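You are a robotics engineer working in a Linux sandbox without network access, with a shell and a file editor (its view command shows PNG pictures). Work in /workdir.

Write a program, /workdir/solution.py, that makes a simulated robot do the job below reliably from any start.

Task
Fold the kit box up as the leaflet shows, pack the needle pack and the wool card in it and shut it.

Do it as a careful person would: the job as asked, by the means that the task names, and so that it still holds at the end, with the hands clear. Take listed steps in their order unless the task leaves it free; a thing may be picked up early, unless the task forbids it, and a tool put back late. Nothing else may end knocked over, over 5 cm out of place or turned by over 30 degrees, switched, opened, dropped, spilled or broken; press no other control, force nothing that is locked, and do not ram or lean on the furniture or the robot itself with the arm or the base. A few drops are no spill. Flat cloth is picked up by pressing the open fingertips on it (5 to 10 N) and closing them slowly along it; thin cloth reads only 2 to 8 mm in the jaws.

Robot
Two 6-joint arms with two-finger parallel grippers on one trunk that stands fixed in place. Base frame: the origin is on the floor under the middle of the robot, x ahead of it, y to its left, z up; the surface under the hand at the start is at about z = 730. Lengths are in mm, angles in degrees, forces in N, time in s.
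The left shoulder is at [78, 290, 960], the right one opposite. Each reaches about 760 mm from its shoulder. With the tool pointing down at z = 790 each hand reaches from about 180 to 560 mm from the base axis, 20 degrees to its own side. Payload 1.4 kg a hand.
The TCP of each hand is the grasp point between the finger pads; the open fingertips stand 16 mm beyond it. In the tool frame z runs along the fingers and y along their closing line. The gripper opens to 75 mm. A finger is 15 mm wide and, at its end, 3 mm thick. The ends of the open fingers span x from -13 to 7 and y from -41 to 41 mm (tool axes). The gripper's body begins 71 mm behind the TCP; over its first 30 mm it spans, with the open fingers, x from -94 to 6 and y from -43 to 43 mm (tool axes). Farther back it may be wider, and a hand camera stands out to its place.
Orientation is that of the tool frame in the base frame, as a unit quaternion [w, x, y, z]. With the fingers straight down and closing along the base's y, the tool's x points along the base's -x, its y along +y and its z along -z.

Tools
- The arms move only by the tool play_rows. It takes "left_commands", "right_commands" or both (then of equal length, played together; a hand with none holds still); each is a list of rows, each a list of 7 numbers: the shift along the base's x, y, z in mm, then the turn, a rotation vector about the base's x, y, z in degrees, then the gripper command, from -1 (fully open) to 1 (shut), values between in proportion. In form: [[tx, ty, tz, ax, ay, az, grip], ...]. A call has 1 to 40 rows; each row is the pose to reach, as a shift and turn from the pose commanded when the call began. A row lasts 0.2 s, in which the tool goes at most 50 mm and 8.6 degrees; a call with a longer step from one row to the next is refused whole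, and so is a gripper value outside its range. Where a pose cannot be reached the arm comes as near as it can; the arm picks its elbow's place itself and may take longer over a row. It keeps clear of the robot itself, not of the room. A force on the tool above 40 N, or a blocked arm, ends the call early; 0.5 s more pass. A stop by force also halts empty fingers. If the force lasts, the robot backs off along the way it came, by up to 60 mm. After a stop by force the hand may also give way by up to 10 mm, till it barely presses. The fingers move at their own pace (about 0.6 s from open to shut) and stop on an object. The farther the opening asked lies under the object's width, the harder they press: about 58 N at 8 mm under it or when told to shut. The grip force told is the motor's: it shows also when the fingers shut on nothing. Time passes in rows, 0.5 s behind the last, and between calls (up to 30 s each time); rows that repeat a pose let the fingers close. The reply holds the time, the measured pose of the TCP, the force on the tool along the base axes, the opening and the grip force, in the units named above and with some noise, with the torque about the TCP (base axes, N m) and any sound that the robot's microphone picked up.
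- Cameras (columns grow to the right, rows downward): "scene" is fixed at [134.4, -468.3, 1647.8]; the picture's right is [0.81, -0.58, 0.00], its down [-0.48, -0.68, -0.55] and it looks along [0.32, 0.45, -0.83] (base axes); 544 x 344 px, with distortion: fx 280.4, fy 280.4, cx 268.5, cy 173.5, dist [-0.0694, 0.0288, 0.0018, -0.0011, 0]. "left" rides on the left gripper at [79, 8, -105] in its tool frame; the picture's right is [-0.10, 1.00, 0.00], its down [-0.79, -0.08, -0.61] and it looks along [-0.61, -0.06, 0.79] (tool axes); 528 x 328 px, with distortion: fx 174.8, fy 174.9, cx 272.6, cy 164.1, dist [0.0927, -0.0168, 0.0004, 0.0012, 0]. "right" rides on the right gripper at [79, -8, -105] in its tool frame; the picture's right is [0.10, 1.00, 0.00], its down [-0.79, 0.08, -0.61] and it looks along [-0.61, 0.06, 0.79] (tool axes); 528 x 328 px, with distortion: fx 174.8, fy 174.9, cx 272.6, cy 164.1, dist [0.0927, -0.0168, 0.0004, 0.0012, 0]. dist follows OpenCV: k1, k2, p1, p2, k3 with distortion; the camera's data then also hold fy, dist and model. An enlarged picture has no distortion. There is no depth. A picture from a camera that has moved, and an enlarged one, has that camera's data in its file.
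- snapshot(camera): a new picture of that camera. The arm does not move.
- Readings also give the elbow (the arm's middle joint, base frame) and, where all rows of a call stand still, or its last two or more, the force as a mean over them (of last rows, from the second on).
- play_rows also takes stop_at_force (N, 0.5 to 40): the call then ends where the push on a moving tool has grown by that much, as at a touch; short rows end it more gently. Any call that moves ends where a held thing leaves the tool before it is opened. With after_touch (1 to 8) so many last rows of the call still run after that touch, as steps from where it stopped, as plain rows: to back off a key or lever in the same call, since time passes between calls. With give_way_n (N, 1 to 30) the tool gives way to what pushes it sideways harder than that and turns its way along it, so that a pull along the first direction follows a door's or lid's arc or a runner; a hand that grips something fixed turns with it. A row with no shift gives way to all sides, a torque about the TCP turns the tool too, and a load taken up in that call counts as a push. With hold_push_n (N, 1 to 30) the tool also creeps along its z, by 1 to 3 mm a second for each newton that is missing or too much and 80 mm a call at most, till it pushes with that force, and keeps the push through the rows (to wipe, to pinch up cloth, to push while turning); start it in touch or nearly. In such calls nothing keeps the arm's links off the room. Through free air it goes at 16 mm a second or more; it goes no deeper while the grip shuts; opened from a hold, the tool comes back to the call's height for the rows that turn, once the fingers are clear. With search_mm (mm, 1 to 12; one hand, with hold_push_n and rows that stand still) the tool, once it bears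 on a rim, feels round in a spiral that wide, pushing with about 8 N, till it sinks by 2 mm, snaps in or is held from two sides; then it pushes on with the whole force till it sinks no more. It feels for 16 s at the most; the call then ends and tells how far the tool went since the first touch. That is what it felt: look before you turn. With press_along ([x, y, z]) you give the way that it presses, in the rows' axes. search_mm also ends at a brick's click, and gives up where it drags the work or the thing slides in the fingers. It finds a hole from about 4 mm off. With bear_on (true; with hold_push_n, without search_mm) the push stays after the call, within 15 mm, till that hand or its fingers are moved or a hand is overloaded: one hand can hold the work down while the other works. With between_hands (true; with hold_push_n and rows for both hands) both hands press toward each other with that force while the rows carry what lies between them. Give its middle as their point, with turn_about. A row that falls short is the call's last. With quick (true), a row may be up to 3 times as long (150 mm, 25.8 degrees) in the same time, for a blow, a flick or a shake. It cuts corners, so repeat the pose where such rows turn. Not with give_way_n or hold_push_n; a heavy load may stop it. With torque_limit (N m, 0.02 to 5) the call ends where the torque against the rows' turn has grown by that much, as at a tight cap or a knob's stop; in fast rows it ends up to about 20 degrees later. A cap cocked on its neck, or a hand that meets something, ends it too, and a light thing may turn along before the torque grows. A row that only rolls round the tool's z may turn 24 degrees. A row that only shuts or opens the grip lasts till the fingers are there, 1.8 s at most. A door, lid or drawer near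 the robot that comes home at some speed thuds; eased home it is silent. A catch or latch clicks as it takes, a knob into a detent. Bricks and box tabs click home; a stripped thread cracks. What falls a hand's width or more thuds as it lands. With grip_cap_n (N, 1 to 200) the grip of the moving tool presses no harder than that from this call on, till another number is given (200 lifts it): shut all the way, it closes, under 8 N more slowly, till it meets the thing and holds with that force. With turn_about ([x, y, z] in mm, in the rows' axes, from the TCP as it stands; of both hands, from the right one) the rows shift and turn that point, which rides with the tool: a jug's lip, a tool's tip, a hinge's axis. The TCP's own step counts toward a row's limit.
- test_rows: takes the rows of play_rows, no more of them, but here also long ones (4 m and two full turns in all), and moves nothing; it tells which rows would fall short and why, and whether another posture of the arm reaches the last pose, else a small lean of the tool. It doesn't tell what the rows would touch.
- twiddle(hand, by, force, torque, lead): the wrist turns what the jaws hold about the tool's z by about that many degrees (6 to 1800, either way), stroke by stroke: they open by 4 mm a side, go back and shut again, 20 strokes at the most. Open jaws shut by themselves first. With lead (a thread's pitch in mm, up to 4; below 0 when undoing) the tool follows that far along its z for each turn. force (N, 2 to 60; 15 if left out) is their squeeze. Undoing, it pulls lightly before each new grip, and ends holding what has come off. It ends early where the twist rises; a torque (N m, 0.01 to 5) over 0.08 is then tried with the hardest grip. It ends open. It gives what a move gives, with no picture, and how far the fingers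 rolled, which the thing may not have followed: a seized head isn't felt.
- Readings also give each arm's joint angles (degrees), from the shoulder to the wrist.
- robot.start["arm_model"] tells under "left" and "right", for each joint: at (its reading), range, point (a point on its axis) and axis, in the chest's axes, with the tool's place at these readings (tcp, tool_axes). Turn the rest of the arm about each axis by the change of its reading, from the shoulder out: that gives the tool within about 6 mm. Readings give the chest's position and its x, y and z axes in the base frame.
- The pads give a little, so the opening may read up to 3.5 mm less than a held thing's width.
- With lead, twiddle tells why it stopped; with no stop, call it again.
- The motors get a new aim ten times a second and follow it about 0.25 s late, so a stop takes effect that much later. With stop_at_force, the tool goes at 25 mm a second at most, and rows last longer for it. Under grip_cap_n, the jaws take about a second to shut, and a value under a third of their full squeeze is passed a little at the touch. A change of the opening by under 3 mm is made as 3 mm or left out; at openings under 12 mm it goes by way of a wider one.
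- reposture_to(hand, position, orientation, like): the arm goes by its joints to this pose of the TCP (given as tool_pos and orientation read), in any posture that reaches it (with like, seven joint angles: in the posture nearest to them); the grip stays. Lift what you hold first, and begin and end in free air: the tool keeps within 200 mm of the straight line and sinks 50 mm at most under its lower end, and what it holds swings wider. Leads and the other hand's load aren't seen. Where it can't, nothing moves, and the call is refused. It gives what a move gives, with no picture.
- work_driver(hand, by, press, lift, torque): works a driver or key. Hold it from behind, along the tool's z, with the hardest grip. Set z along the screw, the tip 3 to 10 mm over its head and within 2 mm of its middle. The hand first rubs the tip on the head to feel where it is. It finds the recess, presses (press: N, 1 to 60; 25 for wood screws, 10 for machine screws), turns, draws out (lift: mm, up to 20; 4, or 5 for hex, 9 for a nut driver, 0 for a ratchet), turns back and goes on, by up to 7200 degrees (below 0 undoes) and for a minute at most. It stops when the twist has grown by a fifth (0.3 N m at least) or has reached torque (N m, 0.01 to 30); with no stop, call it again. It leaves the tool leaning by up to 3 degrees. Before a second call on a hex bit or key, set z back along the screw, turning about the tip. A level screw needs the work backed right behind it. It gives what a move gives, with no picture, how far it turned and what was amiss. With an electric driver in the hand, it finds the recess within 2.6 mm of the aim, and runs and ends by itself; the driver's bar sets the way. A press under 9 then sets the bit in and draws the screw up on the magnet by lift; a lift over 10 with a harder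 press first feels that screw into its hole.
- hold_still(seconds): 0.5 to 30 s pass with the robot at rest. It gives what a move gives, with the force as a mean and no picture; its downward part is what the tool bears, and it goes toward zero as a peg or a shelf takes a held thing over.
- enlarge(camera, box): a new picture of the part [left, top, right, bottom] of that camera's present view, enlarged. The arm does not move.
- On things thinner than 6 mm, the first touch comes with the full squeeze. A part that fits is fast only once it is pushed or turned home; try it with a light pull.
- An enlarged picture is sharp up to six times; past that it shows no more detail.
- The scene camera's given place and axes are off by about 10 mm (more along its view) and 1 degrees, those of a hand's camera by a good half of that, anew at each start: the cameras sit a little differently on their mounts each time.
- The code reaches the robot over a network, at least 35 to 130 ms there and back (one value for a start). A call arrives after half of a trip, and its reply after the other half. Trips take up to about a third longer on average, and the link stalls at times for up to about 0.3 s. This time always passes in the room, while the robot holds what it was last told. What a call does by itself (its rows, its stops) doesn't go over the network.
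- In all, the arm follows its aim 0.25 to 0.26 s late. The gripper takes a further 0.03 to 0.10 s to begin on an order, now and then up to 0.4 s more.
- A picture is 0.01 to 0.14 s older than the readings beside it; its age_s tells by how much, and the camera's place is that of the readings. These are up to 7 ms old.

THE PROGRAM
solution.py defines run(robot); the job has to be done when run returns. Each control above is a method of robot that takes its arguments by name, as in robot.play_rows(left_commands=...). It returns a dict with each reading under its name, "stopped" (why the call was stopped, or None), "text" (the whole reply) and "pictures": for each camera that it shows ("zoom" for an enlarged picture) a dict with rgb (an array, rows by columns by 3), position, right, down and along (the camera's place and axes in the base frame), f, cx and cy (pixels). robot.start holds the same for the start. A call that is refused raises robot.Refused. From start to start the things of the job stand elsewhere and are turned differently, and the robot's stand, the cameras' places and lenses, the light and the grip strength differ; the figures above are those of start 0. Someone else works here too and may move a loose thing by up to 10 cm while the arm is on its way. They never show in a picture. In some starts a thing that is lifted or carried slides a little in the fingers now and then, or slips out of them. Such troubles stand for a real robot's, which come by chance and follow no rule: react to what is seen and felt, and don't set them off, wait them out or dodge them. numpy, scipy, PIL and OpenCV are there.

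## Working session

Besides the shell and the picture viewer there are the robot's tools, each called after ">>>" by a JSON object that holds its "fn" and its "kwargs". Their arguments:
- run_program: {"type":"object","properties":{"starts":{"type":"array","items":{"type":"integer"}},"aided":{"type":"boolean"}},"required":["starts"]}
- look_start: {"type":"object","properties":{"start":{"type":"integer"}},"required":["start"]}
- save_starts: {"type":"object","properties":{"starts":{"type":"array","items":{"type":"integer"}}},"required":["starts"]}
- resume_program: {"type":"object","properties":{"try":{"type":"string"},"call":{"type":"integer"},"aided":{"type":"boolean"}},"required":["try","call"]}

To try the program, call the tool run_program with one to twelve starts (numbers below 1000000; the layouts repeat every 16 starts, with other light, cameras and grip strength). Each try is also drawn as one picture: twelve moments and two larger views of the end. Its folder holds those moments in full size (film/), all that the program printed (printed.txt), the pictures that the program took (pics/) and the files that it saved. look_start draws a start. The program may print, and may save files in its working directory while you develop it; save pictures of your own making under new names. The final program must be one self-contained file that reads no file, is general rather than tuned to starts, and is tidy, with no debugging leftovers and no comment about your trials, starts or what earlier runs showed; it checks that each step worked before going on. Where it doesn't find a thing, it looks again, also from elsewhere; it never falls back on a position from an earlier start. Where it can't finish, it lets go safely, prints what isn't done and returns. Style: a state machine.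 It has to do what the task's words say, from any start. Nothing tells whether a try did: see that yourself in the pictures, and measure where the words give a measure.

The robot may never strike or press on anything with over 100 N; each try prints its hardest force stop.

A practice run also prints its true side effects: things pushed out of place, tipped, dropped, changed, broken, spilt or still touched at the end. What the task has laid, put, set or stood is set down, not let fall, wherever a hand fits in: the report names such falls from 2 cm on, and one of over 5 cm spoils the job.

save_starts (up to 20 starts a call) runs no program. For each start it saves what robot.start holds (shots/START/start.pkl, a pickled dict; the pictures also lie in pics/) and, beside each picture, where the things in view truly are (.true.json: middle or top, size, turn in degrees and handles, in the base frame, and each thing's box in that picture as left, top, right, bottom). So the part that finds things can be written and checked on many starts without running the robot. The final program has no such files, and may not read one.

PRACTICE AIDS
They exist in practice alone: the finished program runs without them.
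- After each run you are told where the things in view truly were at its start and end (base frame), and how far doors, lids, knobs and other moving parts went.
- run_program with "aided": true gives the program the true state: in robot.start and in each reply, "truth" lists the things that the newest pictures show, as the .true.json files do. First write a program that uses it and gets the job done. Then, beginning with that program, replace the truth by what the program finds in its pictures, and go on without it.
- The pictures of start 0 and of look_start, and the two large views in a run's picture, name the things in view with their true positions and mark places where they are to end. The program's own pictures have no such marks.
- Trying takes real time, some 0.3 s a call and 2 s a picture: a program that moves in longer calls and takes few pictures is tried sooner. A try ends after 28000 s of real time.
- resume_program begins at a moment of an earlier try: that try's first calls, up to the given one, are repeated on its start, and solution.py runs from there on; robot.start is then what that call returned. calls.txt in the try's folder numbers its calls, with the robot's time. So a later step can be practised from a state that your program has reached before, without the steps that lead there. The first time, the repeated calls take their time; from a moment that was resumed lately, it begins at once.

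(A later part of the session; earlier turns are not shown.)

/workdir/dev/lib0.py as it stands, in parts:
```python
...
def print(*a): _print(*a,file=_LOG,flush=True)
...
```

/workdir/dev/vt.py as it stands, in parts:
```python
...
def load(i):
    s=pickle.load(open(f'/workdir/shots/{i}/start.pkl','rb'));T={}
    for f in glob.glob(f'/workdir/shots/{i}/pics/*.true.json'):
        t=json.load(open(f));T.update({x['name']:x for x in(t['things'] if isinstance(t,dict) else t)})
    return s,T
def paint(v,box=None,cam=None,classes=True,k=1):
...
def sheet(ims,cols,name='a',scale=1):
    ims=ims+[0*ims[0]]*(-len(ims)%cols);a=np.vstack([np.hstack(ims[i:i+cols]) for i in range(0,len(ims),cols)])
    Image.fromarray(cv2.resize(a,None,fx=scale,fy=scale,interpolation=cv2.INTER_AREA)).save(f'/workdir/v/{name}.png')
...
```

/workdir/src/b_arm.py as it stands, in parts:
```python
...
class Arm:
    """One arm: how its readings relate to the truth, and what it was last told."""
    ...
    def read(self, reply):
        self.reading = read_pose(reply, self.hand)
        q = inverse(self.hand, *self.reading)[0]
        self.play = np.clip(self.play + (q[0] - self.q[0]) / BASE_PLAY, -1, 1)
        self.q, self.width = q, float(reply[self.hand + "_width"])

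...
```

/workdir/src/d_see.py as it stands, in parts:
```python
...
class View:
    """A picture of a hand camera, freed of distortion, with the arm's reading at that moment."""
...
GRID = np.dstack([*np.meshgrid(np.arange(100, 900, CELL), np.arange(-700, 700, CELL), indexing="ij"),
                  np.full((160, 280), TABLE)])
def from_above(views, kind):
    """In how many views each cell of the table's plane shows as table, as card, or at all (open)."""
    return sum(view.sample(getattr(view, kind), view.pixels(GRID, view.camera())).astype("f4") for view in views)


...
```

```bash
cd /workdir; cat src/g_job.py src/dev.py; cat mock.py
```

```text
# ---------------------------------------------------------------- the job

LOOKOUTS = [(300, 180), (330, 430), (420, 120), (450, 350)]   # x, and y toward the hand's own side
SLOTS = {"wool card": -19, "needle pack": 36}                  # from the floor's middle toward the back wall
WORK_X = 410

# state: what it achieves, how often it may run, and the creases that it works on
STATES = {
    "find_blank": ("finding the blank", 4, []),
    "calibrate": ("calibrating the arms on the blank", 4, []),
    "find_things": ("finding the needle pack and the wool card", 3, []),
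    "sides": ("folding the sides up", 24, ["left side", "right side"]),
    "ears": ("folding the ears in", 10, [name for name in CREASES if name.endswith("ear")]),
    "front_wall": ("folding the front wall up", 14, ["front wall", "inner wall"]),
    "wall_top": ("folding the wall top over", 5, ["front wall", "inner wall"]),
    "inner_wall": ("locking the inner wall", 8, ["front wall", "inner wall"]),
    "lid_creases": ("folding the wings and the flap of the lid", 32, ["left lid wing", "right lid wing", "lid flap"]),
    "back_wall": ("folding the back wall up", 10, ["back wall", "lid"]),
    "pack": ("packing the box", 10, ["back wall"]),
    "shut": ("shutting the lid", 7, ["back wall", "lid"]),
}


class Job(Folder):
    """The state machine. A state does one step, measures the result, and names the state to go on with."""

    def __init__(self, robot):
        super().__init__(robot)
        self.state, self.visits, self.shaken = "find_blank", Counter(), False
        self.calibration, self.patches = None, {name: [] for name in THINGS}
        self.loose, self.packed = {}, set()
        self.tops_bent = 0

    def run(self):
        while self.state and self.visits[self.state] < STATES[self.state][1]:
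            self.visits[self.state] += 1
            try:
                if self.shaken and STATES[self.state][2]:
                    self.look(self.front_hand if "front wall" in STATES[self.state][2] else self.lid_hand,
                              STATES[self.state][2])
                self.shaken = False
                self.state = getattr(self, self.state)()
            except (Trouble, self.robot.Refused) as trouble:
                print(f"While {STATES[self.state][0]}: {trouble}.")
                self.shaken = True
                self.stand_clear()
        self.stand_clear()
        if self.state:
            print("Not done:", ", ".join(STATES[state][0] for state in list(STATES)[list(STATES).index(self.state):]))
        else:
            print("The box is folded, packed and shut.")

    def stand_clear(self):
        """Let go of the card, and take both hands out of the way."""
        for hand in HANDS:
            arm = self.arms[hand]
            try:
                if self.box and clearance(hand, Aim(*arm.pose(), arm.width, np.zeros(3)), self.box.cloud) < 10:
                    arm.rest()
                    self.let_go(hand, min(arm.width + 15, OPEN), 50)
                self.park(hand)
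            except (Trouble, self.robot.Refused) as trouble:
                print(f"While standing clear: {trouble}.")

    @property
    def lid_hand(self):
        return "left" if self.box.back[1] > 0 else "right"

    @property
    def front_hand(self):
        return other(self.lid_hand)

    def angle(self, name):
        return self.box.angles[name]

    def survey_picture(self, hand, aim):
        self.travel(hand, aim)
        view = self.picture(hand)
        for name in THINGS:
            self.patches[name].append(view)
        return view

    def find_blank(self):
        self.box, views = None, []
        for x, y in LOOKOUTS:
            for hand, sign in zip(HANDS, (1, -1)):
                views.append(self.survey_picture(hand, Aim(vec(x, sign * y, 970), leaning(-X, 10), OPEN)))
            self.calibration = Calibration(self.arms, find_blank(views))
            if sum(self.calibration.add(view) for view in views):
                self.calibration.solve()
                self.box = self.calibration.box
                self.table_edge, self.far_limit = find_table_edge(views), self.box.cloud[:, 0].max() + 25
                return "calibrate"
        raise Trouble("the blank is not in sight")

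    def calibration_poses(self, hand, count):
        """Poses that show much of the blank and differ as much as they can in their joint angles."""
        aims = [aim for along, distance in product((-90, 50, 190), (250, 330))
                for aim in self.viewpoints(hand, self.box.place(0, along), distance)]
        aims = [aim for aim, (_, shown) in zip(aims, self.foresee(hand, Fit([], self.box), aims)) if shown > 170]
        if len(aims) < count:
            raise Trouble("the blank cannot be seen from enough sides")
        joints = vec(*[self.arms[hand].joints(aim)[0] for aim in aims])
        joints /= joints.std(0)
        chosen = [np.argmin(np.linalg.norm(joints - joints.mean(0), axis=1))]
        while len(chosen) < count:
            chosen.append(np.argmax(cdist(joints, joints[chosen]).min(1)))
        return [aims[i] for i in chosen[:1] + sorted(chosen[1:], key=lambda i: joints[i, 5])]

    def calibrate(self):
        calibration, views = self.calibration, []
        for hand in HANDS:
            self.park(other(hand))
            for index, aim in enumerate(self.calibration_poses(hand, 9)):
                views.append(self.survey_picture(hand, aim))
                if calibration.add(views[-1]) and index < 2:
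                    calibration.solve()
            calibration.apexes[hand] = views[-1], find_apexes(views[-9:])
        misses = calibration.solve()
        self.box = calibration.box
        good = Counter(view.arm.hand for (view, _, _), miss in zip(calibration.sightings, misses) if miss < 4)
        if min(good[hand] for hand in HANDS) < max(6, 0.4 * len(misses) - 1):
            return "find_blank"
        self.table_edge, self.far_limit = find_table_edge(views), self.box.cloud[:, 0].max() + 25
        return "find_things"

    def find_things(self):
        for name, views in self.patches.items():
            patches = [patch for view in views for patch in view.find(name) if patch.whole or patch.cut]
            patches.sort(key=lambda patch: (not patch.whole, -patch.area))
            self.locate(name, [patch.place for patch in patches[:3]])
        self.patches = {name: [] for name in THINGS}
        self.look(self.lid_hand)
        return "sides"

    def overlook(self, spot):
        """A picture of a spot on the table, from as nearly above it as a hand gets."""
        hand = "left" if spot[1] > 0 else "right"
        aims = self.viewpoints(hand, spot, 260) or self.viewpoints(hand, spot * (0.8, 0.9, 1), 330)
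        self.travel(hand, best([(-(aim.R @ GAZE)[2], aim) for aim in aims], "look at the table"))
        return self.picture(hand)

    def locate(self, name, hints):
        """Find a loose thing: first at the places hinted at, then all along the table."""
        for spot in [*hints, *[vec(x, y, TABLE) for x in (450, 560, 330) for y in (250, -250, 450, -450, 50)]]:
            for _ in range(3):
                patches = [patch for patch in self.overlook(spot).find(name) if patch.whole or patch.cut]
                if not patches:
                    break
                patch = max(patches, key=lambda patch: (patch.whole, patch.area))
                if patch.whole:
                    self.loose[name] = patch
                    return patch
                spot = patch.place
        raise Trouble(f"the {name} is not in sight")

    def arrange(self, along):
        """Slide the box to where the hands work best, as far as the table and the loose things allow."""
        box = self.box
        nearest = self.table_edge + 105
        ideal = Box(max(min(WORK_X, self.far_limit - 140), nearest), along * np.sign(box.back[1]),
                    0 if box.back[1] > 0 else 180, box.angles)
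        things = vec(*[(*(patch.place + t * heading(patch.heading))[:2], THINGS[name][1] / 2)
                       for name, patch in self.loose.items() for t in np.linspace(-0.4, 0.4, 5) * THINGS[name][0]])
        card = Box(0, 0, 0, box.angles).rim[0][:, :2]

        def space(at):
            local = (things[:, :2] - (at.x, at.y)) @ turn(Z * at.yaw)[:2, :2]
            return np.min(cdist(local, card) - things[:, 2:])

        def cost(at):
            return (abs(at.y - ideal.y) + 3 * abs(at.x - ideal.x) + 6 * abs(wrapped(at.yaw - ideal.yaw))
                    + 6 * max(0, 35 - space(at)) + 10 * max(0, nearest - at.x))

        goals = [Box(ideal.x + dx, ideal.y + dy, ideal.yaw + turned, box.angles)
                 for dx, dy, turned in product((0, -15, -30), range(-250, 251, 10), (0, -8, 8, -16, 16))]
        for goal in sorted(goals, key=cost):
            if cost(goal) > cost(box) - 70:
                return False
            if all(space(box.toward(goal, share)) > min(12, space(box) - 1) for share in np.linspace(0, 1, 9)):
                self.look(self.slide(goal))
                return True
        return False

    def sides(self):
        low = [name for name in self.box.pair("side") if self.angle(name) < 85]
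        if not low:
            return "ears"
        if not self.arrange(40):
            spots = [along * self.box.back for along in (-25, 0, 25)]
            self.look(self.stroke(low[0], HANDS, spots, 158 + 8 * (self.angle(low[0]) > 72)), low[:1])
        return "sides"

    def fold_ears(self, hand, names, holding_places):
        peaks = {name: 157 + 7 * (self.angle(name) > 60) for name in names}
        ways = [self.ear_way(hand, name, peaks[name]) for name in names]
        self.travel(hand, self.above(hand, ways[0][0]))
        self.hold(other(hand), holding_places, sum(ways, []), 10)
        for name in names:
            self.fold_ear(hand, name, peaks[name])
        self.lift(other(hand), 40)
        self.look(hand, names, self.box.pair("side"))

    def ears(self):
        for hand, end, along in ((self.lid_hand, "back", -140), (self.front_hand, "front", 190)):
            names = [name for name in self.box.pair(f"{end} ear") if self.angle(name) < 84]
            if names:
                if not self.arrange(40):
                    self.fold_ears(hand, names, [self.box.place(0, along, CARD)])
                return "ears"
        return "sides" if min(map(self.angle, self.box.pair("side"))) < 80 else "front_wall"

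    def front_wall(self):
        hand = self.front_hand
        if self.angle("front wall") > 35:
            return "wall_top"
        if self.angle("front wall") + self.angle("inner wall") > 18:
            self.pull_front(hand)
            self.look(hand, ["front wall", "inner wall"])
        elif not self.arrange(40):
            self.stroke("inner wall", [hand], [-20 * self.box.away], 160, widest=8)
            self.look(hand, ["inner wall"])
        return "front_wall"

    def wall_top(self):
        self.bend_wall_top(self.front_hand)
        self.look(self.front_hand, ["front wall", "inner wall"], ["wall top"])
        return "inner_wall" if self.angle("wall top") + self.angle("inner wall") > 42 else "wall_top"

    def inner_wall(self):
        hand, clicks = self.front_hand, self.clicks
        if self.angle("front wall") < 78:
            self.lock_front(hand)
            self.look(hand, ["front wall"])
        if self.angle("front wall") < 78:
            self.box = self.box.but({"wall top": 50, "inner wall": 45})
            self.look(hand, ["front wall", "inner wall"], ["wall top"])
            return "inner_wall"
        for across in (0, -45, 45):
            if across == 0 or self.clicks < clicks + 2:
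                self.press_wall_top(hand, across)
        self.box = self.box.but(LOCKED)
        self.look(hand, ["front wall"], [*self.box.pair("side"), *self.box.pair("back ear")])
        return "lid_creases" if self.angle("front wall") > 83 else "inner_wall"

    def lid_creases(self):
        box = self.box
        low = [name for name in box.pair("lid wing") if self.angle(name) < 86]
        if low:
            name, spots, peak = low[0], [-10 * box.back], 167
        elif self.angle("lid flap") < 62:
            name, spots, peak = "lid flap", [-15 * box.away], 128 + 6 * (self.angle("lid flap") > 54)
        else:
            return "back_wall"
        if not self.arrange(-90):
            self.look(self.stroke(name, [self.lid_hand], spots, peak), [name])
        return "lid_creases"

    def back_wall(self):
        hand, ears = self.lid_hand, self.box.pair("back ear")
        if self.angle("back wall") > 33:
            return "pack"
        sprung = [name for name in ears if self.angle(name) < 85]
        if sprung and self.angle("back wall") < 5:
            self.fold_ears(hand, sprung, [self.box.place(0, -71, 55)])
        elif self.angle("back wall") < 8:
            self.lift_lid(hand)
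            self.look(hand, ["back wall"], ["lid"])
        else:
            self.sweep_lid(hand)
            self.look(hand, ["back wall"], ["lid"])
        return "back_wall"

    def plan_transfer(self, name, patch):
        """The hand, and its poses that take a thing across its width and set it in its slot."""
        box, width, options = self.box, THINGS[name][1], []
        slot = box.place(0, SLOTS[name], CARD)
        for hand, flip, lean, roll in product(HANDS, (0, 180), (0, 10, 20, 30), (0, -8, 8, -16, 16)):
            side = heading(patch.heading + flip)
            R, raised = turn(side * roll) @ leaning(side, lean), (4 + 6 * sind(lean) + 0.6 * width * abs(sind(roll))) * Z
            pick = Aim(patch.place + raised, R, min(width + 24, OPEN))
            put = Aim(slot + raised, turn(Z * (bearing(-box.away) - bearing(side))) @ R, width + 8)
            room = self.arms[hand].room([pick, pick.but(40 * Z), put, put.but(75 * Z)])
            if room > 2:
                space = min(clearance(hand, aim, box.standing) for aim in (pick, put, put.but(75 * Z)))
                options.append((2 * min(room, 12) + 1.5 * min(space, 4) - 0.25 * lean - abs(roll), (hand, pick, put)))
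        return best(options, f"put the {name} in")

    def transfer(self, name):
        """Put a thing in its slot. Gives the hand."""
        hand, pick, put = self.plan_transfer(name, self.locate(name, [self.loose[name].place]))
        arm, (length, width, height, _) = self.arms[hand], THINGS[name]
        self.approach(hand, pick.but((height + 12) * Z))
        self.move(hand, pick, stride=12)
        self.settle(hand, within=1.5)
        if height - 6 < self.grip(hand, 0, cap=22) < width + 6:
            axis = unit(pick.R[:, 0] * (1, 1, 0))
            self.carrying = [pick.R.T @ (pick.place + t * length * axis + 6 * Z - pick.tcp) for t in (-0.5, 0, 0.5)]
            try:
                self.approach(hand, self.above(hand, put.but(width=0)), within=1.5)
                self.move(hand, put.but(10 * Z, width=0), put.but(-2 * Z, width=0), stride=12)
            except Trouble:
                if arm.width > height - 6:
                    self.travel(hand, pick.but(width=0))
            self.carrying = []
        self.move(hand, arm.aim.but(width=min(max(arm.width, width) + 9, OPEN)))
        self.lift(hand, 60)
        return hand

    def lies_inside(self, name):
        """Whether a thing lies lengthwise on the floor of the box."""
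        box = self.box
        for patch in self.overlook(box.place(0, SLOTS[name])).find(name, TABLE + CARD):
            offset = patch.place - box.place(0, SLOTS[name])
            if (abs(offset @ box.away) < 28 and abs(offset @ box.back) < 18
                    and abs(sind(patch.heading - box.yaw)) < 0.3):
                return True
        return False

    def pack(self):
        for name in SLOTS:
            if name not in self.packed:
                self.look(self.transfer(name))
                if self.lies_inside(name):
                    self.packed.add(name)
                return "pack"
        self.loose = {name: patch for name, patch in self.loose.items()}
        return "shut"

    def shut(self):
        if self.angle("back wall") > 82 and self.angle("back wall") + self.angle("lid") > 173:
            return None
        self.shut_lid(self.lid_hand)
        self.look(self.front_hand, ["back wall", "lid"])
        return "shut"


def run(robot):
    Job(robot).run()


# ================================================================ DEV ONLY
import pickle,os,glob,time as _time,traceback,sys as _sys
from PIL import Image
np.set_printoptions(precision=1,suppress=True,linewidth=220)
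MOCK=os.getcwd().startswith('/tmp/mk')
_LOG=open('log.txt','w');_V=open('calls_log.txt','w')
def log(*a): print(*a,file=_LOG,flush=True);print(*a,file=_V,flush=True)
def vlog(*a): print(*a,file=_V,flush=True)
def things(r):
    t=r.get('truth') or [];t=t['things'] if isinstance(t,dict) else t
    return {x['name']:x for x in t}
def ab(n): return ''.join(w[0] for w in n.split())
TRUTH={}
def tstr(names=None):
    k=TRUTH.get('kit box')
    if not k: return ''
    return f"{[int(x) for x in k['centre'][:2]]} {k.get('yaw')} t{k.get('tilt')} "+' '.join(ab(n[8:])+'='+str(round(x['now'])) for n,x in sorted(TRUTH.items()) if 'now' in x and abs(x['now'])>2.5 and (names is None or n[8:] in names))
_take=Body.take
def take(s,r):
    s.calls=getattr(s,'calls',0)+1;s.now=r.get('time_s');s.last=r
    TRUTH.update(things(r))
    odd=[l for l in r['text'].split('\n') if l and not l.startswith(('time_s','left_','right_','chest ','left joints allow','right joints allow','taken','stops so far','stopped','picture'))]
    out=_take(s,r)
    st=[f for f in traceback.extract_stack() if f.name not in('take','play','move','move_both','<listcomp>','w','grip','wait','work')];where='/'.join(f.name for f in st[-2:])+':'+str(st[-1].lineno)
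    if (odd or r.get('stopped')) and 'left the tool' not in str(r.get('stopped')): log('  NOTE',where,(r.get('stopped') or '')[:90],*[o[:110] for o in odd])
    if s.box and not MOCK:
        B=turn(Z*s.box.yaw);h=[h for h in HANDS if np.linalg.norm(s.arms[h].place()[:2]-(s.box.x,s.box.y))<380 and s.arms[h].place()[2]<920]
        vlog(f'   #{s.calls}',where,*[f"{x[0]}{(s.arms[x].place(s.arms[x].aim.point)-s.box.place(0,0))@B} m{s.arms[x].miss()[0]@B} w{s.arms[x].width:.1f}" for x in h],'|',tstr())
    return out
Body.take=take
_picture=Mover.picture
class Spy:
    def __init__(s,r): s.r=r
    def __getattr__(s,n): return getattr(s.r,n)
    def snapshot(s,**k):
        s.shot=s.r.snapshot(**k);TRUTH.update(things(s.shot));return s.shot
def picture(s,hand):
    v=_picture(s,hand);s.calls+=1
    if not MOCK: pickle.dump({'pic':s.robot.shot['pictures'][hand],'truth':dict(TRUTH),'hand':hand,'box':s.box and (s.box.x,s.box.y,s.box.yaw,s.box.angles),'other':s.balls(other(hand)),'arms':{h:dict(vars(a),aim=None) for h,a in s.arms.items()}},open(f'p{s.calls:04d}.pkl','wb'))
    return v
Mover.picture=picture
def wrap(cls,name,after):
    f=getattr(cls,name)
    def w(s,*a,**k):
        c=getattr(s,'calls',0);r=f(s,*a,**k);after(s,r,c,*a,**k);return r
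    setattr(cls,name,w)
def after_look(s,r,c,hand,folded=(),touched=()):
    b=s.box;k=TRUTH.get('kit box');T=lambda n:TRUTH.get('kit box '+n,{}).get('now',np.nan)
    e=f"err{vec(b.x-k['centre'][0],b.y-k['centre'][1],wrapped(b.yaw-k['yaw']))}" if k and not MOCK else ''
    log(f'  see {hand[0]} ({b.x:.0f},{b.y:.0f},{b.yaw:.0f})',e,*[f"{ab(n)}={b.angles[n]:.0f}"+(f"/{T(n):.0f}" if e else '') for n in(*folded,*touched)],f'q{FIT.share:.2f}/{FIT.count}/{len(FIT.views)}')
wrap(Mover,'look',after_look)
def keep_fit(s,*a,**k):
    global FIT;FIT=s
wrap(Fit,'refine',keep_fit)
wrap(Folder,'plan_stroke',lambda s,r,c,name,*a:log(f"  stroke {ab(name)} {r[0][0]} cam{(r[1].side@(s.box.back+s.box.away)):+.0f} tilt{r[1].tilt} roll{r[1].roll:.0f} d{r[1].foot:.0f} peak{r[1].peak:.0f} N{min(-s.arms[r[0]].bearable(x).force[2] for x in r[1].way):.0f} room{s.arms[r[0]].room([s.arms[r[0]].bearable(x) for x in r[1].way]):.0f}"))
wrap(Folder,'slide',lambda s,r,c,g:log(f'  slide {r[0]} to ({g.x:.0f},{g.y:.0f},{g.yaw:.0f})'))
for _n in('fold_ear','pull_front','bend_wall_top','lock_front','lift_lid','sweep_lid','shut_lid'): wrap(Folder,_n,lambda s,r,c,*a,_n=_n:log(' ',_n,f'#{c}-{s.calls}'))
def after_locate(s,r,c,name,hints):
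    t=TRUTH.get(name);log('  found',name,r.place[:2],round(r.heading),t and vec(*(r.place[:2]-t['centre'][:2]),(r.heading-t['yaw']+90)%180-90),f'calls {s.calls-c}')
wrap(Job,'locate',after_locate)
wrap(Job,'plan_transfer',lambda s,r,c,name,p:log('  transfer',name,r[0],r[1].R[:,2]*10))
wrap(Job,'lies_inside',lambda s,r,c,name:log('  inside',name,r,TRUTH.get(name)and(TRUTH[name]['centre'],TRUTH[name]['yaw'],TRUTH[name]['tilt'])))
_solve=Calibration.solve
def solve(s):
    m=_solve(s)
    if len(s.apexes)==2: log('  calib',len(m),m)
    return m
Calibration.solve=solve
wrap(Job,'calibrate',lambda s,r,c:log('  edge',s.table_edge,'far',round(s.far_limit),r,vec(s.box.x,s.box.y,s.box.yaw),tstr()))
def plain(o):
    if isinstance(o,(Aim,Arm,Box,View)): return ('OBJ',type(o).__name__,{k:plain(v) for k,v in vars(o).items() if k not in('frames','rim','cloud','standing','rgb','light','tint','things','table','card')})
    if isinstance(o,Patch): return ('PATCH',tuple(o))
    if type(o) is dict: return {k:plain(v) for k,v in o.items()}
    return o
def unplain(o):
    if type(o) is tuple and len(o) and isinstance(o[0],str):
        if o[0]=='PATCH': return Patch(*o[1])
        x=globals()[o[1]].__new__(globals()[o[1]]);vars(x).update(unplain(o[2]));return x
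    if type(o) is dict: return {k:unplain(v) for k,v in o.items()}
    return o
class Stop(BaseException): pass
STOP_AT=None;CHANGE=lambda s:None
def state_hook(name):
    f=getattr(Job,name)
    def w(s):
        if s.visits[name]==1: log(f'== {name} #{getattr(s,"calls",0)} t={getattr(s,"now",0)} real={_time.time()-T0:.0f}',tstr())
        if name not in('find_blank','calibrate','find_things') and not MOCK:
            pickle.dump((plain({k:v for k,v in vars(s).items() if k not in('robot','calibration','patches','last')}),dict(TRUTH)),open(f'st_{s.now:.1f}.pkl','wb'));vlog('STATE',name,s.calls,s.now)
        if name==STOP_AT: raise Stop
        try: return f(s)
        except Exception as e:
            log('  TROUBLE',repr(e),[f'{x.name}:{x.lineno}' for x in traceback.extract_tb(e.__traceback__)][1:]);raise
    setattr(Job,name,w)
for _n in STATES: state_hook(_n)
T0=_time.time()
def run(robot):
    global JOB
    JOB=job=Job(Spy(robot));TRUTH.update(things(robot.start));t=robot.start['time_s']
    if t>0:
        for f in sorted(glob.glob(f'/workdir/runs/*/st_{t:.1f}.pkl')):
            d,T=pickle.load(open(f,'rb'));d=unplain(d)
            if np.linalg.norm(d['arms']['left'].reading[0]-robot.start['left_tool_pos'])<2: break
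        else: raise RuntimeError(f'no state for {t}')
        vars(job).update(d);TRUTH.update(T);job.visits.clear();log('resumed',f)
        for h in HANDS: job.framing[h].arm=job.arms[h]
        CHANGE(job)
    try: job.run()
    except Stop: pass
    log('END',job.state,f'#{job.calls} t={job.now} real={_time.time()-T0:.0f}',tstr(),*[(TRUTH[n]['centre'],TRUTH[n]['yaw']) for n in THINGS if n in TRUTH and not MOCK])
"""dry run of solution.py on an ideal arm and a drawn world in which every expectation comes true. usage: mock.py start"""
import sys,pickle,json,glob,os,numpy as np,cv2,traceback
from scipy.spatial.transform import Rotation as Ro
N=int(sys.argv[1]);os.makedirs(f'/tmp/mk{N}',exist_ok=True);os.chdir(f'/tmp/mk{N}')
G={};exec(compile(open('/workdir/solution.py').read(),'solution.py','exec'),G);globals().update({k:v for k,v in G.items() if k not in('log',)});log=G['log']
EDGE={9:160,1:190,2:200,4:190,5:190,6:200,11:205,7:255,12:245,13:230,15:255,0:300,3:300,10:310,8:330,14:295}[N]
class Robot:
    class Refused(Exception): pass
    def __init__(s):
        s.start=pickle.load(open(f'/workdir/shots/{N}/start.pkl','rb'));T={}
        for f in glob.glob(f'/workdir/shots/{N}/pics/*.true.json'):
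            t=json.load(open(f));T.update({x['name']:x for x in(t['things'] if isinstance(t,dict) else t)})
        s.box=Box(*T['kit box']['centre'][:2],T['kit box']['yaw']);s.items={n:[vec(*T[n]['centre'][:2],730),T[n]['yaw']] for n in THINGS}
        s.r=dict(s.start,text='',stopped=None);s.n=0;s.seen=set();s.held={}
        s.V={h:View(Arm(h,s.start),s.start['pictures'][h],np.zeros((0,4))) for h in HANDS}
    def warn(s,what,val):
        st=[f for f in traceback.extract_stack() if f.filename=='solution.py' and f.name not in('play','move','move_both','w','run','work')];key='/'.join(f.name for f in st[-3:])
        if (key,what) not in s.seen: s.seen.add((key,what));log('    !!',what,round(val),key,st[-1].lineno)
    def play_rows(s,left_commands=None,right_commands=None,**k):
        s.n+=1;P={h:read_pose(s.r,h) for h in HANDS};C={'left':left_commands,'right':right_commands};Q=dict(P);job=G['JOB']
        assert len(left_commands or right_commands)<=40
        free=any(f.name=='travel' for f in traceback.extract_stack())
        for i in range(len(left_commands or right_commands)):
            for h,c in C.items():
                if c: Q[h]=(P[h][0]+c[i][:3],turn(c[i][3:6])@P[h][1]);s.r[h+'_width']=max((1-c[i][6])*37.5,2.3)
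            A={h:Aim(*Q[h],s.r[h+'_width'],np.zeros(3)) for h in Q};B={h:bulk(h,A[h]) for h in Q};g=gap(B['left'],B['right'])
            if g<-5: s.warn('arms gap',g)
            for h in Q:
                if not C[h]: continue
                q,room=inverse(h,*Q[h])
                if room<-1: s.warn(h+' limit '+str(q.round()),room)
                c=B[h][15:17];d=np.hypot(np.maximum(c[:,0]-140,0),np.maximum(np.maximum(890-c[:,2],c[:,2]-930),0)).min()
                if d<80: s.warn(h+' near body',d)
                if free and job.box and 0<i<len(C[h])-4 and len(job.box.standing):
                    d=clearance(h,A[h],job.box.standing)
                    if d<-3: s.warn(h+' hits box',d)
        for h in Q:
            x,y,z,w=Ro.from_matrix(Q[h][1]).as_quat();s.r[h+'_tool_pos']=list(Q[h][0]);s.r[h+'_orientation']=[w,x,y,z]
            tip=Q[h][0]+16*Q[h][1][:,2];hd=bearing(Q[h][1][:,0])
            if h in s.held and s.r[h+'_width']>30: s.items[s.held.pop(h)]=[vec(*tip[:2],733),hd]
            for n,(p,_) in s.items.items():
                if s.r[h+'_width']<5 and np.linalg.norm(tip-p)<25 and job.state=='pack': s.held[h]=n
            if h in s.held: s.r[h+'_width']=THINGS[s.held[h]][1]-2
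        s.r['time_s']=s.r['time_s']+.5+.2*len(left_commands or right_commands)
        return dict(s.r)
    def hold_still(s,**k): return dict(s.r)
    def snapshot(s,camera):
        v=s.V[camera];p,R=read_pose(s.r,camera);cam=(p+R@v.mount[0],R@v.mount[1]);K=2
        g=v.on_plane(np.dstack(np.indices((328,528))[::-1]),730,cam);im=np.where((g[...,:1]>EDGE),vec(200,200,200),vec(70,35,30)).repeat(K,0).repeat(K,1).astype('u1')
        im[v.drawn(s.box,cam,K)]=(190,150,105)
        def poly(P,c): cv2.fillConvexPoly(im,cv2.convexHull(((v.pixels(P,cam)+.5)*K-.5).round().astype('i4')),c)
        for n,(c,a) in s.items.items():
            _,w,h,l=THINGS[n];P=c+vec(*product((-l/2,l/2),(-w/2,w/2),(0,h)))@turn(Z*a).T
            if ((P-cam[0])@cam[1][:,2]).min()>20 and s.box.angles['lid']<60: poly(P,(150,30,40) if 'wool' in n else(35,80,100))
        for k in(1,-1): poly(p+(vec((5.5,2.1,15.5),(0,0,5),(-55,0,-28),(-55,12,-28),(6,24,-48),(6,0,-70),(-90,0,-70))+(0,s.r[camera+'_width']/2,0))*(1,k,1)@R.T,(25,25,25))
        pic=dict(rgb=cv2.resize(im,(528,328),interpolation=cv2.INTER_AREA),position=cam[0],right=cam[1][:,0],down=cam[1][:,1],along=cam[1][:,2],f=v.f,cx=v.centre[0],cy=v.centre[1])
        return dict(s.r,pictures={camera:pic})
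r=Robot();_look=Mover.look
def look(s,*a,**k):
    if s.state!='find_things': r.box=s.box
    return _look(s,*a,**k)
Mover.look=look
G['find_apexes']=lambda views:views[0].pixels(APEXES,views[0].mount)
G['run'](r);print('mock ok',r.n,'calls')
```

```bash
cd /workdir; ls old old/src1 dev; cat dev/vt.py; cat dev/e20.py | head -120; cat t12.py; cat runs/065_start15/log.txt
```

```text
dev:
common.py
e1.py
e10.py
e11.py
e12.py
e13.py
e14.py
e15.py
e16.py
e17.py
e18.py
e19.py
e2.py
e20.py
e21.py
e22.py
e23.py
e24.py
e25.py
e26.py
e27.py
e28.py
e29.py
e3.py
e30.py
e31.py
e32.py
e33.py
e34.py
e35.py
e36.py
e37.py
e38.py
e39.py
e4.py
e40.py
e41.py
e42.py
e5.py
e6.py
e7.py
e8.py
e9.py
kin.py
lib0.py
model0.py
plan.py
vt.py
x1.py

old:
e42_solution.py
src1

old/src1:
a_geom.py
b_arm.py
c_box.py
d_see.py
dev.py
e_ops.py
import pickle,json,glob,time,sys
from PIL import Image
for f in('a_geom','b_arm','c_box','d_see'): exec(open(f'/workdir/src/{f}.py').read())
np.set_printoptions(precision=1,suppress=True,linewidth=200)
def load(i):
    s=pickle.load(open(f'/workdir/shots/{i}/start.pkl','rb'));T={}
    for f in glob.glob(f'/workdir/shots/{i}/pics/*.true.json'):
        t=json.load(open(f));T.update({x['name']:x for x in(t['things'] if isinstance(t,dict) else t)})
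    return s,T
def paint(v,box=None,cam=None,classes=True,k=1):
    im=np.clip(v.rgb,0,255).astype('u1')
    if classes:
        im=im//2
        for m,c in((v.table,(60,60,127)),(v.card,(0,127,0)),(v.things['wool card'],(127,0,127)),(v.things['needle pack'],(0,127,127)),(~v.open,(60,0,0))): im[m]+=np.array(c,'u1')
    im=cv2.resize(im,None,fx=k,fy=k,interpolation=cv2.INTER_CUBIC)
    if box:
        d=v.drawn(box,cam or v.camera(),k).astype('u1');im[(cv2.dilate(d,np.ones((3,3)))-d)>0]=(255,255,0) if classes else (0,0,255)
    return im
def sheet(ims,cols,name='a',scale=1):
    ims=ims+[0*ims[0]]*(-len(ims)%cols);a=np.vstack([np.hstack(ims[i:i+cols]) for i in range(0,len(ims),cols)])
    Image.fromarray(cv2.resize(a,None,fx=scale,fy=scale,interpolation=cv2.INTER_AREA)).save(f'/workdir/v/{name}.png')
def tbox(truth,old=None):
    t=truth['things'] if isinstance(truth,dict) else truth;T={x['name']:x for x in t};k=T['kit box']
    box=Box(k['centre'][0],k['centre'][1],k['yaw'],old)
    for n in CREASES:
        if 'kit box '+n in T: box.angles[n]=T['kit box '+n]['now']
    return box,T


NONE=np.zeros((0,4))
def kept(path,h):
    d=pickle.load(open(path,'rb'));a=Arm.__new__(Arm);vars(a).update(d['arms'][h]);return View(a,d['pic'],NONE),d
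def run(robot):
    b=Hands(robot);box=again(b,'030_start15/s0');h='left';o='right'
    names=('right side','left side');sh=25*box.back
    ways=[b.sweep_way(box.flap(n,sh),box.back,140) for n in names];log([b.arms[h].room(w) for w in ways])
    b.travel(h,ways[0][0].but(40*Z),TABLE+80)
    b.press(o,b.best_hold(o,[box.place(0,-150,3)],ways[0]+ways[1]),12)
    for n in names:
        box=true_box(b,box);f=box.flap(n,sh);way=b.sweep_way(f,box.back,140)
        b.travel(h,way[0].but(10*f.out),TABLE+70);b.settle(h,within=2)
        for i in(0,5,10): b.move(h,*way[i:i+5],stride=10);rep(b,h,'sweep')
        last=b.sweep_way(f,box.back,148)[-1]
        for F in(12,18,24):
            b.move(h,last.but(force=-F*(Z+.22*f.out)));b.wait(3);rep(b,h,f'press {F}')
        b.move(h,*[w.but(force=w.force*.6) for w in way[:4:-1]],way[4].but(12*f.out,force=(0,0,0)),stride=15);b.lift(h,40);log('free',tstr(b.reply))
    b.lift(o,60);save_state(b,'sides')
    zoomat(b,box.place(0,0,30),150,'z0')
import pickle,glob
for f in sorted(glob.glob('src/[a-g]_*.py')): exec(open(f).read())
np.set_printoptions(precision=0,suppress=True,linewidth=200)
s=pickle.load(open('shots/15/start.pkl','rb'));A={h:Arm(h,s) for h in HANDS}
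def table(box,name,spot,hands,rolls,peak=160):
    flap=box.flap(name,spot*box.back);along=np.cross(Z,flap.out);along*=np.sign(along[1]+.01*-along[0]);print(name,flap.angle,flap.point[:2])
    for h in hands:
        for fac in(1,-1):
            row=[]
            for tilt in(-12,0,15,28):
                for roll in rolls:
                    k=Stroke(flap,fac*along,tilt,roll,peak,99);L=[k.opened,k.way[len(k.way)//2],k.way[-1]];a=A[h]
                    r0=min(a.joints(x)[1] for x in L)
                    row.append(f"{r0:4.0f}/{a.room([a.bearable(x) for x in L]):4.0f}/"+','.join(f"{-a.bearable(x).force[2]:.0f}" for x in L[::2]) if r0>-25 else '      -        ')
            print(' ',h[0],fac,' | '.join(row))
if __name__=='__main__':
  table(Box(410,40,0).but({'left side':43}),'left side',0,HANDS,(45,))
  table(Box(410,40,0).but({'left side':0}),'left side',0,HANDS,(33,))
  table(Box(410,40,0).but({'right side':0}),'right side',0,HANDS,(33,))
  table(Box(410,40,0).but({'right side':45}),'right side',0,HANDS,(45,))
  table(Box(381,-48,7).but({'right lid wing':34}),'right lid wing',-10,['left'],(39,))
  table(Box(399,-42,0).but({'right lid wing':0}),'right lid wing',-10,['left'],(33,))
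  table(Box(410,-90,0).but({'left lid wing':34}),'left lid wing',-10,HANDS,(39,))
== find_blank #0 t=0 real=0 [443, 50] -23.0 t0 
== calibrate #4 t=5.0 real=3 [443, 50] -23.0 t0 
  calib 20 [2.7 2.4 1.5 1.8 2.8 1.  1.9 2.  1.6 1.8 2.1 1.2 1.7 3.  2.  2.1 1.5 1.6 1.2 2.4]
  edge 100.0 far 672 find_things [437.9  53.5 -22. ] [443, 50] -23.0 t0 
== find_things #51 t=104.9 real=44 [443, 50] -23.0 t0 
  found wool card [504.7 441.4] 0 [-10.3   6.4   1.3] calls 3
  found needle pack [ 488.5 -218.4] 135 [-1.5  2.6  0.5] calls 2
  see l (437,53,-22) err[-6.5  3.   1.2] q0.99/171/1
== sides #60 t=129.2 real=52 [443, 50] -23.0 t0 
END sides #60 t=129.2 real=52 [443, 50] -23.0 t0  ([515.0, 435.0, 739.0], -1.0) ([490.0, -221.0, 740.0], -45.0)
  NOTE <module>/run:1888 stopped in row 16 (left hand): the arm was blocked (hand on something outside); the comman
one F 34.0 True dq [ 0.  12.8  7.9 19.6 -1.6  0.5] off [-199.2   33.1 -101.1] read [-1.8, 2.0, 6.4]
  NOTE <module>/run:1888 stopped in row 1 (left hand): the arm was blocked (hand on something outside); the command
many F 28.0 True dq [ 0.  10.5  6.5 16.2 -1.3  0.4] off [-162.4   27.   -93.3] read [-3.9, 1.7, 11.0]
  NOTE press/travel:982 stopped in row 6 (left hand): the force on the tool passed its limit at 40 N (the readings
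```

```bash
cd /workdir; cat old/src1/e_ops.py | head -230
```

```text
# ---------------------------------------------------------------- handling the card

def fingertip(R, toward, width):
    """The tool point at the end of the pad of the finger that lies toward a direction."""
    return vec(0, np.sign(R[:, 1] @ toward) * width / 2, 16)


def leaning(camera_side, lean, toward=None):
    """The tool pointing down, with its wrist leant toward a direction (by default the camera's side)."""
    toward = camera_side if toward is None else toward
    return turn(np.cross(Z, toward) * lean) @ tool_axes(-Z, camera_side)


def astride(crease, roll, tilt, camera_side):
    """The tool with its jaws across a crease, leant out over the flap by roll and along the crease by tilt."""
    along = np.cross(Z, crease.out)
    return turn(along * roll) @ leaning(along * np.sign(along @ camera_side), tilt)


def lowest(R, width):
    """The lowest corner of the fingertips."""
    return min((vec(x, y, 16) for x in (-6, 6) for y in (-width / 2 - 3, width / 2 + 3)), key=lambda p: R[2] @ p)


def bulk(hand, aim):
    """Balls (x, y, z, radius) that cover the hand and the forearm."""
    half = aim.width / 2
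    tool = [(x, side * y, z, radius) for side in (1, -1) for x, y, z, radius in (
        (0, half + 2, 10, 7), (-10, half + 4, -12, 16), (-14, half + 10, -48, 22), (-50, half + 10, -48, 22),
        (-18, 25, -86, 30), (-70, 25, -86, 32))]
    tool = vec(*tool, (-44, 0, -125, 38), (79, 0, -105, 25), (40, 0, -100, 12))
    tool[:, :3] = aim.tcp + tool[:, :3] @ aim.R.T
    _, elbow, wrist, centre = forward(hand, inverse(hand, aim.tcp, aim.R)[0])[2]
    return vec(*tool, (*centre, 70), (*wrist, 68), *[(*(wrist + (elbow - wrist) * t), 50) for t in (0.3, 0.6, 1)])


def gap(one, two):
    return np.min(np.linalg.norm(one[:, None, :3] - two[:, :3], axis=2) - one[:, None, 3] - two[:, 3])


def other(hand):
    return HANDS[1 - HANDS.index(hand)]


class Hands(Body):
    def travel(self, hand, aim, height=TABLE + 110):
        """Up, across by the joints, and down to an aim."""
        arm = self.arms[hand]
        arm.trim[:] = 0
        here = arm.aim.about(aim.point).but(force=(0, 0, 0))
        start, end = (a.but(Z * max(0, height - a.place[2])) for a in (here, aim))
        q0, q1 = arm.joints(start)[0], arm.joints(end)[0]
        way = [start]
        for t in np.linspace(0, 1, int(abs(q1 - q0).max() / 12) + 2)[1:-1]:
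            step = Aim(*arm.true_pose(q0 + (q1 - q0) * t, 0, arm.errors), aim.width, np.zeros(3)).about(aim.point)
            way.append(step.but(Z * max(0, min(start.place[2], end.place[2]) - step.place[2])))
        self.move(hand, *way, end, aim, stride=40, swing=7)

    def press(self, hand, aim, force):
        """Come down on the card and bear on it."""
        self.travel(hand, aim.but(8 * Z))
        self.settle(hand, within=2)
        self.move(hand, aim.but(-3 * Z), aim.but(force=-force * Z), stride=6)

    def lift(self, hand, by=40):
        arm = self.arms[hand]
        self.move(hand, arm.aim.but(force=(0, 0, 0)), arm.aim.but(by * Z, force=(0, 0, 0)))

    def work(self, hand, *aims, stride=10, swing=6, **options):
        """Move one hand while the other, which holds the box down, takes up its push."""
        hold, path = self.arms[other(hand)].aim, self.arms[hand].path(aims, stride, swing)
        counter = [hold.but(force=(*-0.7 * aim.force[:2], hold.force[2])) for aim in path]
        return self.move_both({hand: path, other(hand): counter}, stride=50, swing=9, **options)

    def best_hold(self, hand, places, work):
        """The way to bear on one of these places that keeps the hand farthest from the other one's work."""
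        busy = np.vstack([bulk(other(hand), aim) for aim in work])
        home = np.degrees(np.arctan2(*(arm_foot(hand) - places[0])[1::-1]))
        options = []
        for place in places:
            for side in range(-90, 91, 30):
                for lean in (0, 15, 30):
                    R = leaning(heading(home + side), lean)
                    aim = Aim(place, R, 0, vec(6 * (lean > 0), 0, 16))
                    room = self.arms[hand].room([aim, aim.but(90 * Z)])
                    if room > 8:
                        options.append((min(gap(bulk(hand, aim), busy), 60) + 0.3 * min(room, 30), aim))
        score, aim = max(options, key=lambda option: option[0])
        log('hold', hand, round(score), (aim.place - self.c0) @ self.B, aim.R[:, 2])
        return aim

    def prise(self, hand, crease, side, tilt, start, roll, wait=1):
        """Pinch a low flap between its edge and its crease, and roll it up. True if it came along."""
        arm = self.arms[hand]
        inward, corner = -crease.out, vec(6 * np.sign(tilt), 0, 0)
        span = crease.length * cosd(start) + 6
        R = astride(crease, 3, tilt, side)
        inner = Aim(crease.point + 8 * inward + CARD / 2 * Z, R, span + 10, fingertip(R, inward, span + 10) + corner)
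        self.travel(hand, inner.but(6 * Z), TABLE + 25 + crease.length * sind(start))
        self.settle(hand, within=1.2)
        self.move(hand, inner.but(-3 * Z), inner.but(force=-2 * Z), stride=6)
        self.move(hand, arm.aim.about(TIP + corner).but(width=span, force=-2 * Z), grip_cap_n=16)
        pivot = arm.aim.about(fingertip(R, inward, span - 4) + corner).but(force=-24 * Z)
        self.move(hand, pivot.about(TIP + corner))
        before = self.grip(hand, 0)
        self.move(hand, pivot.but(R=astride(crease, -roll, tilt, side), width=0))
        self.take(self.robot.hold_still(seconds=wait))
        rep(self, hand, f'rolled from {before}')
        held = arm.width > before - 10
        self.move(hand, arm.aim.but(force=-3 * Z), arm.aim.but(6 * Z, force=(0, 0, 0), width=OPEN))
        self.move(hand, inner.but(45 * Z, width=OPEN))
        return held

    def along_flap(self, crease, side, tilt, angle, depth, width=0, force=(0, 0, 0)):
        return Aim(crease.at(angle, crease.length - depth), astride(crease, 90 - angle, tilt, side), width,
                   TIP + vec(6 * np.sign(tilt), 0, 0), force)

    def seize(self, hand, crease, side, tilt, start, slope, depth=22):
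        """Take a flap by its faces, which turns it to the slope of the fingers. Gives how deep it is held."""
        arm = self.arms[hand]
        edge = crease.at(start, crease.length) - CARD / 2 * crease.normal(start)
        along, across = crease.radial(slope), crease.normal(slope)
        reach = (edge - crease.point) @ along
        overlap = min(max(depth - crease.length + reach, 15), (edge[2] - TABLE - 2) / sind(slope))
        half = overlap * np.tan(np.radians(slope - start)) / 2
        first = self.along_flap(crease, side, tilt, slope, depth).but(
            place=edge - overlap * along + half * across, width=2 * abs(half) + 22)
        self.travel(hand, first.but((overlap + 8) * along), edge[2] + 15)
        self.settle(hand, within=2)
        self.move(hand, first, stride=12)
        self.settle(hand, within=1.2)
        self.grip(hand, 0, cap=20)
        rep(self, hand, 'closed')
        depth = overlap
        if arm.width < 5:
            depth = crease.length - (arm.place(first.point)[2] - crease.point[2]) / sind(slope)
            depth = np.clip(depth, overlap - 4, overlap + 12)
        self.move(hand, self.along_flap(crease, side, tilt, slope, depth), stride=10, grip_cap_n=200)
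        rep(self, hand, f'seized {depth:.0f}')
        return depth

    def twist(self, hand, crease, side, tilt, depth, start, end, force=2):
        angles = np.linspace(start, end, int(abs(end - start) / 6) + 2)[1:]
        self.move(hand, *[self.along_flap(crease, side, tilt, angle, depth, force=-force * Z) for angle in angles])
        rep(self, hand, f'twisted {end}')

    def let_go(self, hand, width=30, by=45):
        arm = self.arms[hand]
        self.move(hand, arm.aim.but(force=(0, 0, 0), width=width))
        self.move(hand, arm.aim.but(-by * arm.aim.R[:, 2]))
        log('  free', tstr(self.reply))

    def wait(self, seconds):
        while seconds > 0:
            self.take(self.robot.hold_still(seconds=min(seconds, 30)))
            seconds -= 30

    def ear_way(self, hand, box, name, end=157):
        """The poses that take an ear from above and turn it in, with the camera on the side that suits the arm."""
        side, start = PANELS[name][0], box.angles[name]
        box = box.but({side: np.clip(box.angles[side], 80, 89)})
        crease, axis = box.crease(name), box.crease(side).radial(box.angles[side])
        ways = []
        for ahead in range(0, 61, 10):
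            for facing, radius in ((-1, 43), (1, 47)):
                way = [Aim(crease.at(angle, radius) + 6 * axis, tool_axes(-axis, facing * crease.radial(angle)), 0)
                       for angle in np.linspace(start + ahead, end, 16)]
                aside = max(0, crease.length * sind(ahead) - 22)
                ways.append([way[0].but(-aside * crease.normal(start + ahead), width=min(40 + ahead, OPEN))] + way)
        return max(ways, key=lambda way: min(self.arms[hand].room(way), 4))

    def fold_ear(self, hand, way, wait):
        self.travel(hand, way[0].but(-28 * way[0].R[:, 2]), TABLE + 75)
        self.settle(hand, within=2)
        self.move(hand, way[0], stride=14)
        self.move(hand, way[1].but(width=12))
        self.grip(hand, 0, cap=30)
        rep(self, hand, 'ear closed')
        self.move(hand, *way[1:], swing=8)
        self.wait(wait)
        rep(self, hand, 'ear in')
        turned = [np.linalg.norm(rotvec(aim.R @ way[-1].R.T)) for aim in way]
        self.move(hand, *[aim for aim, angle in zip(way[::-1], turned[::-1]) if angle < 68], swing=8)
        self.let_go(hand, 20, 35)

    def follow(self, hand, flaps, side, tilt, depth, force=2):
        self.move(hand, *[self.along_flap(flap, side, tilt, flap.angle, depth, force=-force * Z) for flap in flaps])
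        rep(self, hand, f'followed {flaps[-1].angle:.0f}')

    def pull_way(self, box, shift, depth, slope):
        """Holding the inner wall, draw the front wall up against the ears."""
        way, start = [], box.angles["front wall"]
        for t in np.linspace(0, 1, 13)[1:]:
            angle = start + (90 - start) * t
            folded = box.but({"front wall": angle})
            inner = folded.flap("inner wall", shift)
            R = astride(inner, (90 - slope) * (1 - t) - 10 * t, 0, -box.away)
            wall = folded.flap("front wall")
            way.append(Aim(inner.point, R, 0, TIP + (inner.length - depth) * Z,
                           (0.5 + 4.3 * t) * wall.normal(angle) - 3.5 * (1 - t) * wall.radial(angle)))
        return way

    def roll_over(self, box, shift):
        """The ways that cup the hinge and carry it over the ears, and that squeeze the inner wall home."""
        rest, slope = box.angles["front wall"], box.flap("inner wall").angle
        inward, way = box.back, []

        def touches(front, total, low, high):
            folded = box.but({"front wall": front, "wall top": 10, "inner wall": total - front - 10})
            wall, inner = folded.flap("front wall", shift), folded.flap("inner wall", shift)
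            return (wall.at(front, low) - CARD / 2 * wall.normal(front),
                    inner.at(total, high) - CARD / 2 * inner.normal(total), inner)

        for t in np.linspace(0, 1, 7):
            total = slope + (152 - slope) * t
            _, touch, inner = touches(rest + (60 - rest) * t, total, 0, 28 + 3 * t)
            R = astride(inner, 45, 0, -box.away)
            way.append(Aim(touch, R, 42, fingertip(R, inward, 44), 1.8 * t * inner.normal(total)))
        for front, push in ((68, 2), (76, 3.3), (84, 4.5)):
            touch, _, inner = touches(front, 165, 36, 0)
            way.append(Aim(touch, R, 42, fingertip(R, -inward, 42), push * inward - 1.5 * Z))
        squeeze = []
        for front, total, push, down in ((84, 180, 4, 3), (84, 200, 4.6, 3.5), (84, 220, 5.2, 3.5), (85, 240, 5.8, 3),
                                         (86, 255, 6.2, 2)):
            back, touch, inner = touches(front, total, 34, 28)
            across = touch - back
            lean = max(0, np.degrees(np.arctan2(across[2], across @ inward)))
            squeeze.append(Aim((back + touch) / 2, astride(inner, lean, 0, -box.away), np.linalg.norm(across),
```

```bash
cd /workdir; cat > t13.py <<'E'
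exec(open('dev/vt.py').read())
fs=sorted(glob.glob('runs/065_start15/p*.pkl'));vs=[]
for f in fs:
    d=pickle.load(open(f,'rb'));a=Arm.__new__(Arm);vars(a).update(d['arms'][d['hand']]);vs.append(View(a,d['pic'],d['other']))
print(len(vs))
V=vs[2:20]
o,c,t=[from_above(V,k) for k in('open','card','table')]
seen=o-c
print(np.c_[GRID[:,0,0],seen.sum(1),t.sum(1)][:45])
im=np.dstack([np.clip((o-c-t)*60,0,255),np.clip(c*60,0,255),np.clip(t*60,0,255)]).astype('u1')[::-1,::-1]
im=cv2.resize(im,None,fx=4,fy=4,interpolation=cv2.INTER_NEAREST)
Image.fromarray(im).save('v/b.png')
sheet([paint(v,classes=False) for v in V[::2]],3,'a',0.8)
E
python3 t13.py
```

```text
23
[[ 100.  527.  352.]
 [ 105.  530.  357.]
 [ 110.  538.  355.]
 [ 115.  541.  354.]
 [ 120.  543.  351.]
 [ 125.  546.  348.]
 [ 130.  548.  344.]
 [ 135.  555.  340.]
 [ 140.  555.  339.]
 [ 145.  558.  337.]
 [ 150.  557.  342.]
 [ 155.  560.  347.]
 [ 160.  562.  341.]
 [ 165.  564.  339.]
 [ 170.  571.  339.]
 [ 175.  575.  339.]
 [ 180.  580.  338.]
 [ 185.  589.  339.]
 [ 190.  593.  336.]
 [ 195.  596.  330.]
 [ 200.  602.  327.]
 [ 205.  612.  318.]
 [ 210.  626.  317.]
 [ 215.  639.  311.]
 [ 220.  654.  304.]
 [ 225.  681.  299.]
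 [ 230.  740.  329.]
 [ 235.  726.  323.]
 [ 240.  651.  329.]
 [ 245.  599.  306.]
 [ 250.  746.  510.]
 [ 255.  839.  688.]
 [ 260.  916.  838.]
 [ 265. 1056.  937.]
 [ 270. 1155. 1032.]
 [ 275. 1242. 1121.]
 [ 280. 1312. 1197.]
 [ 285. 1377. 1263.]
 [ 290. 1389. 1328.]
 [ 295. 1393. 1351.]
 [ 300. 1391. 1358.]
 [ 305. 1368. 1346.]
 [ 310. 1333. 1301.]
 [ 315. 1281. 1236.]
 [ 320. 1233. 1210.]]
```

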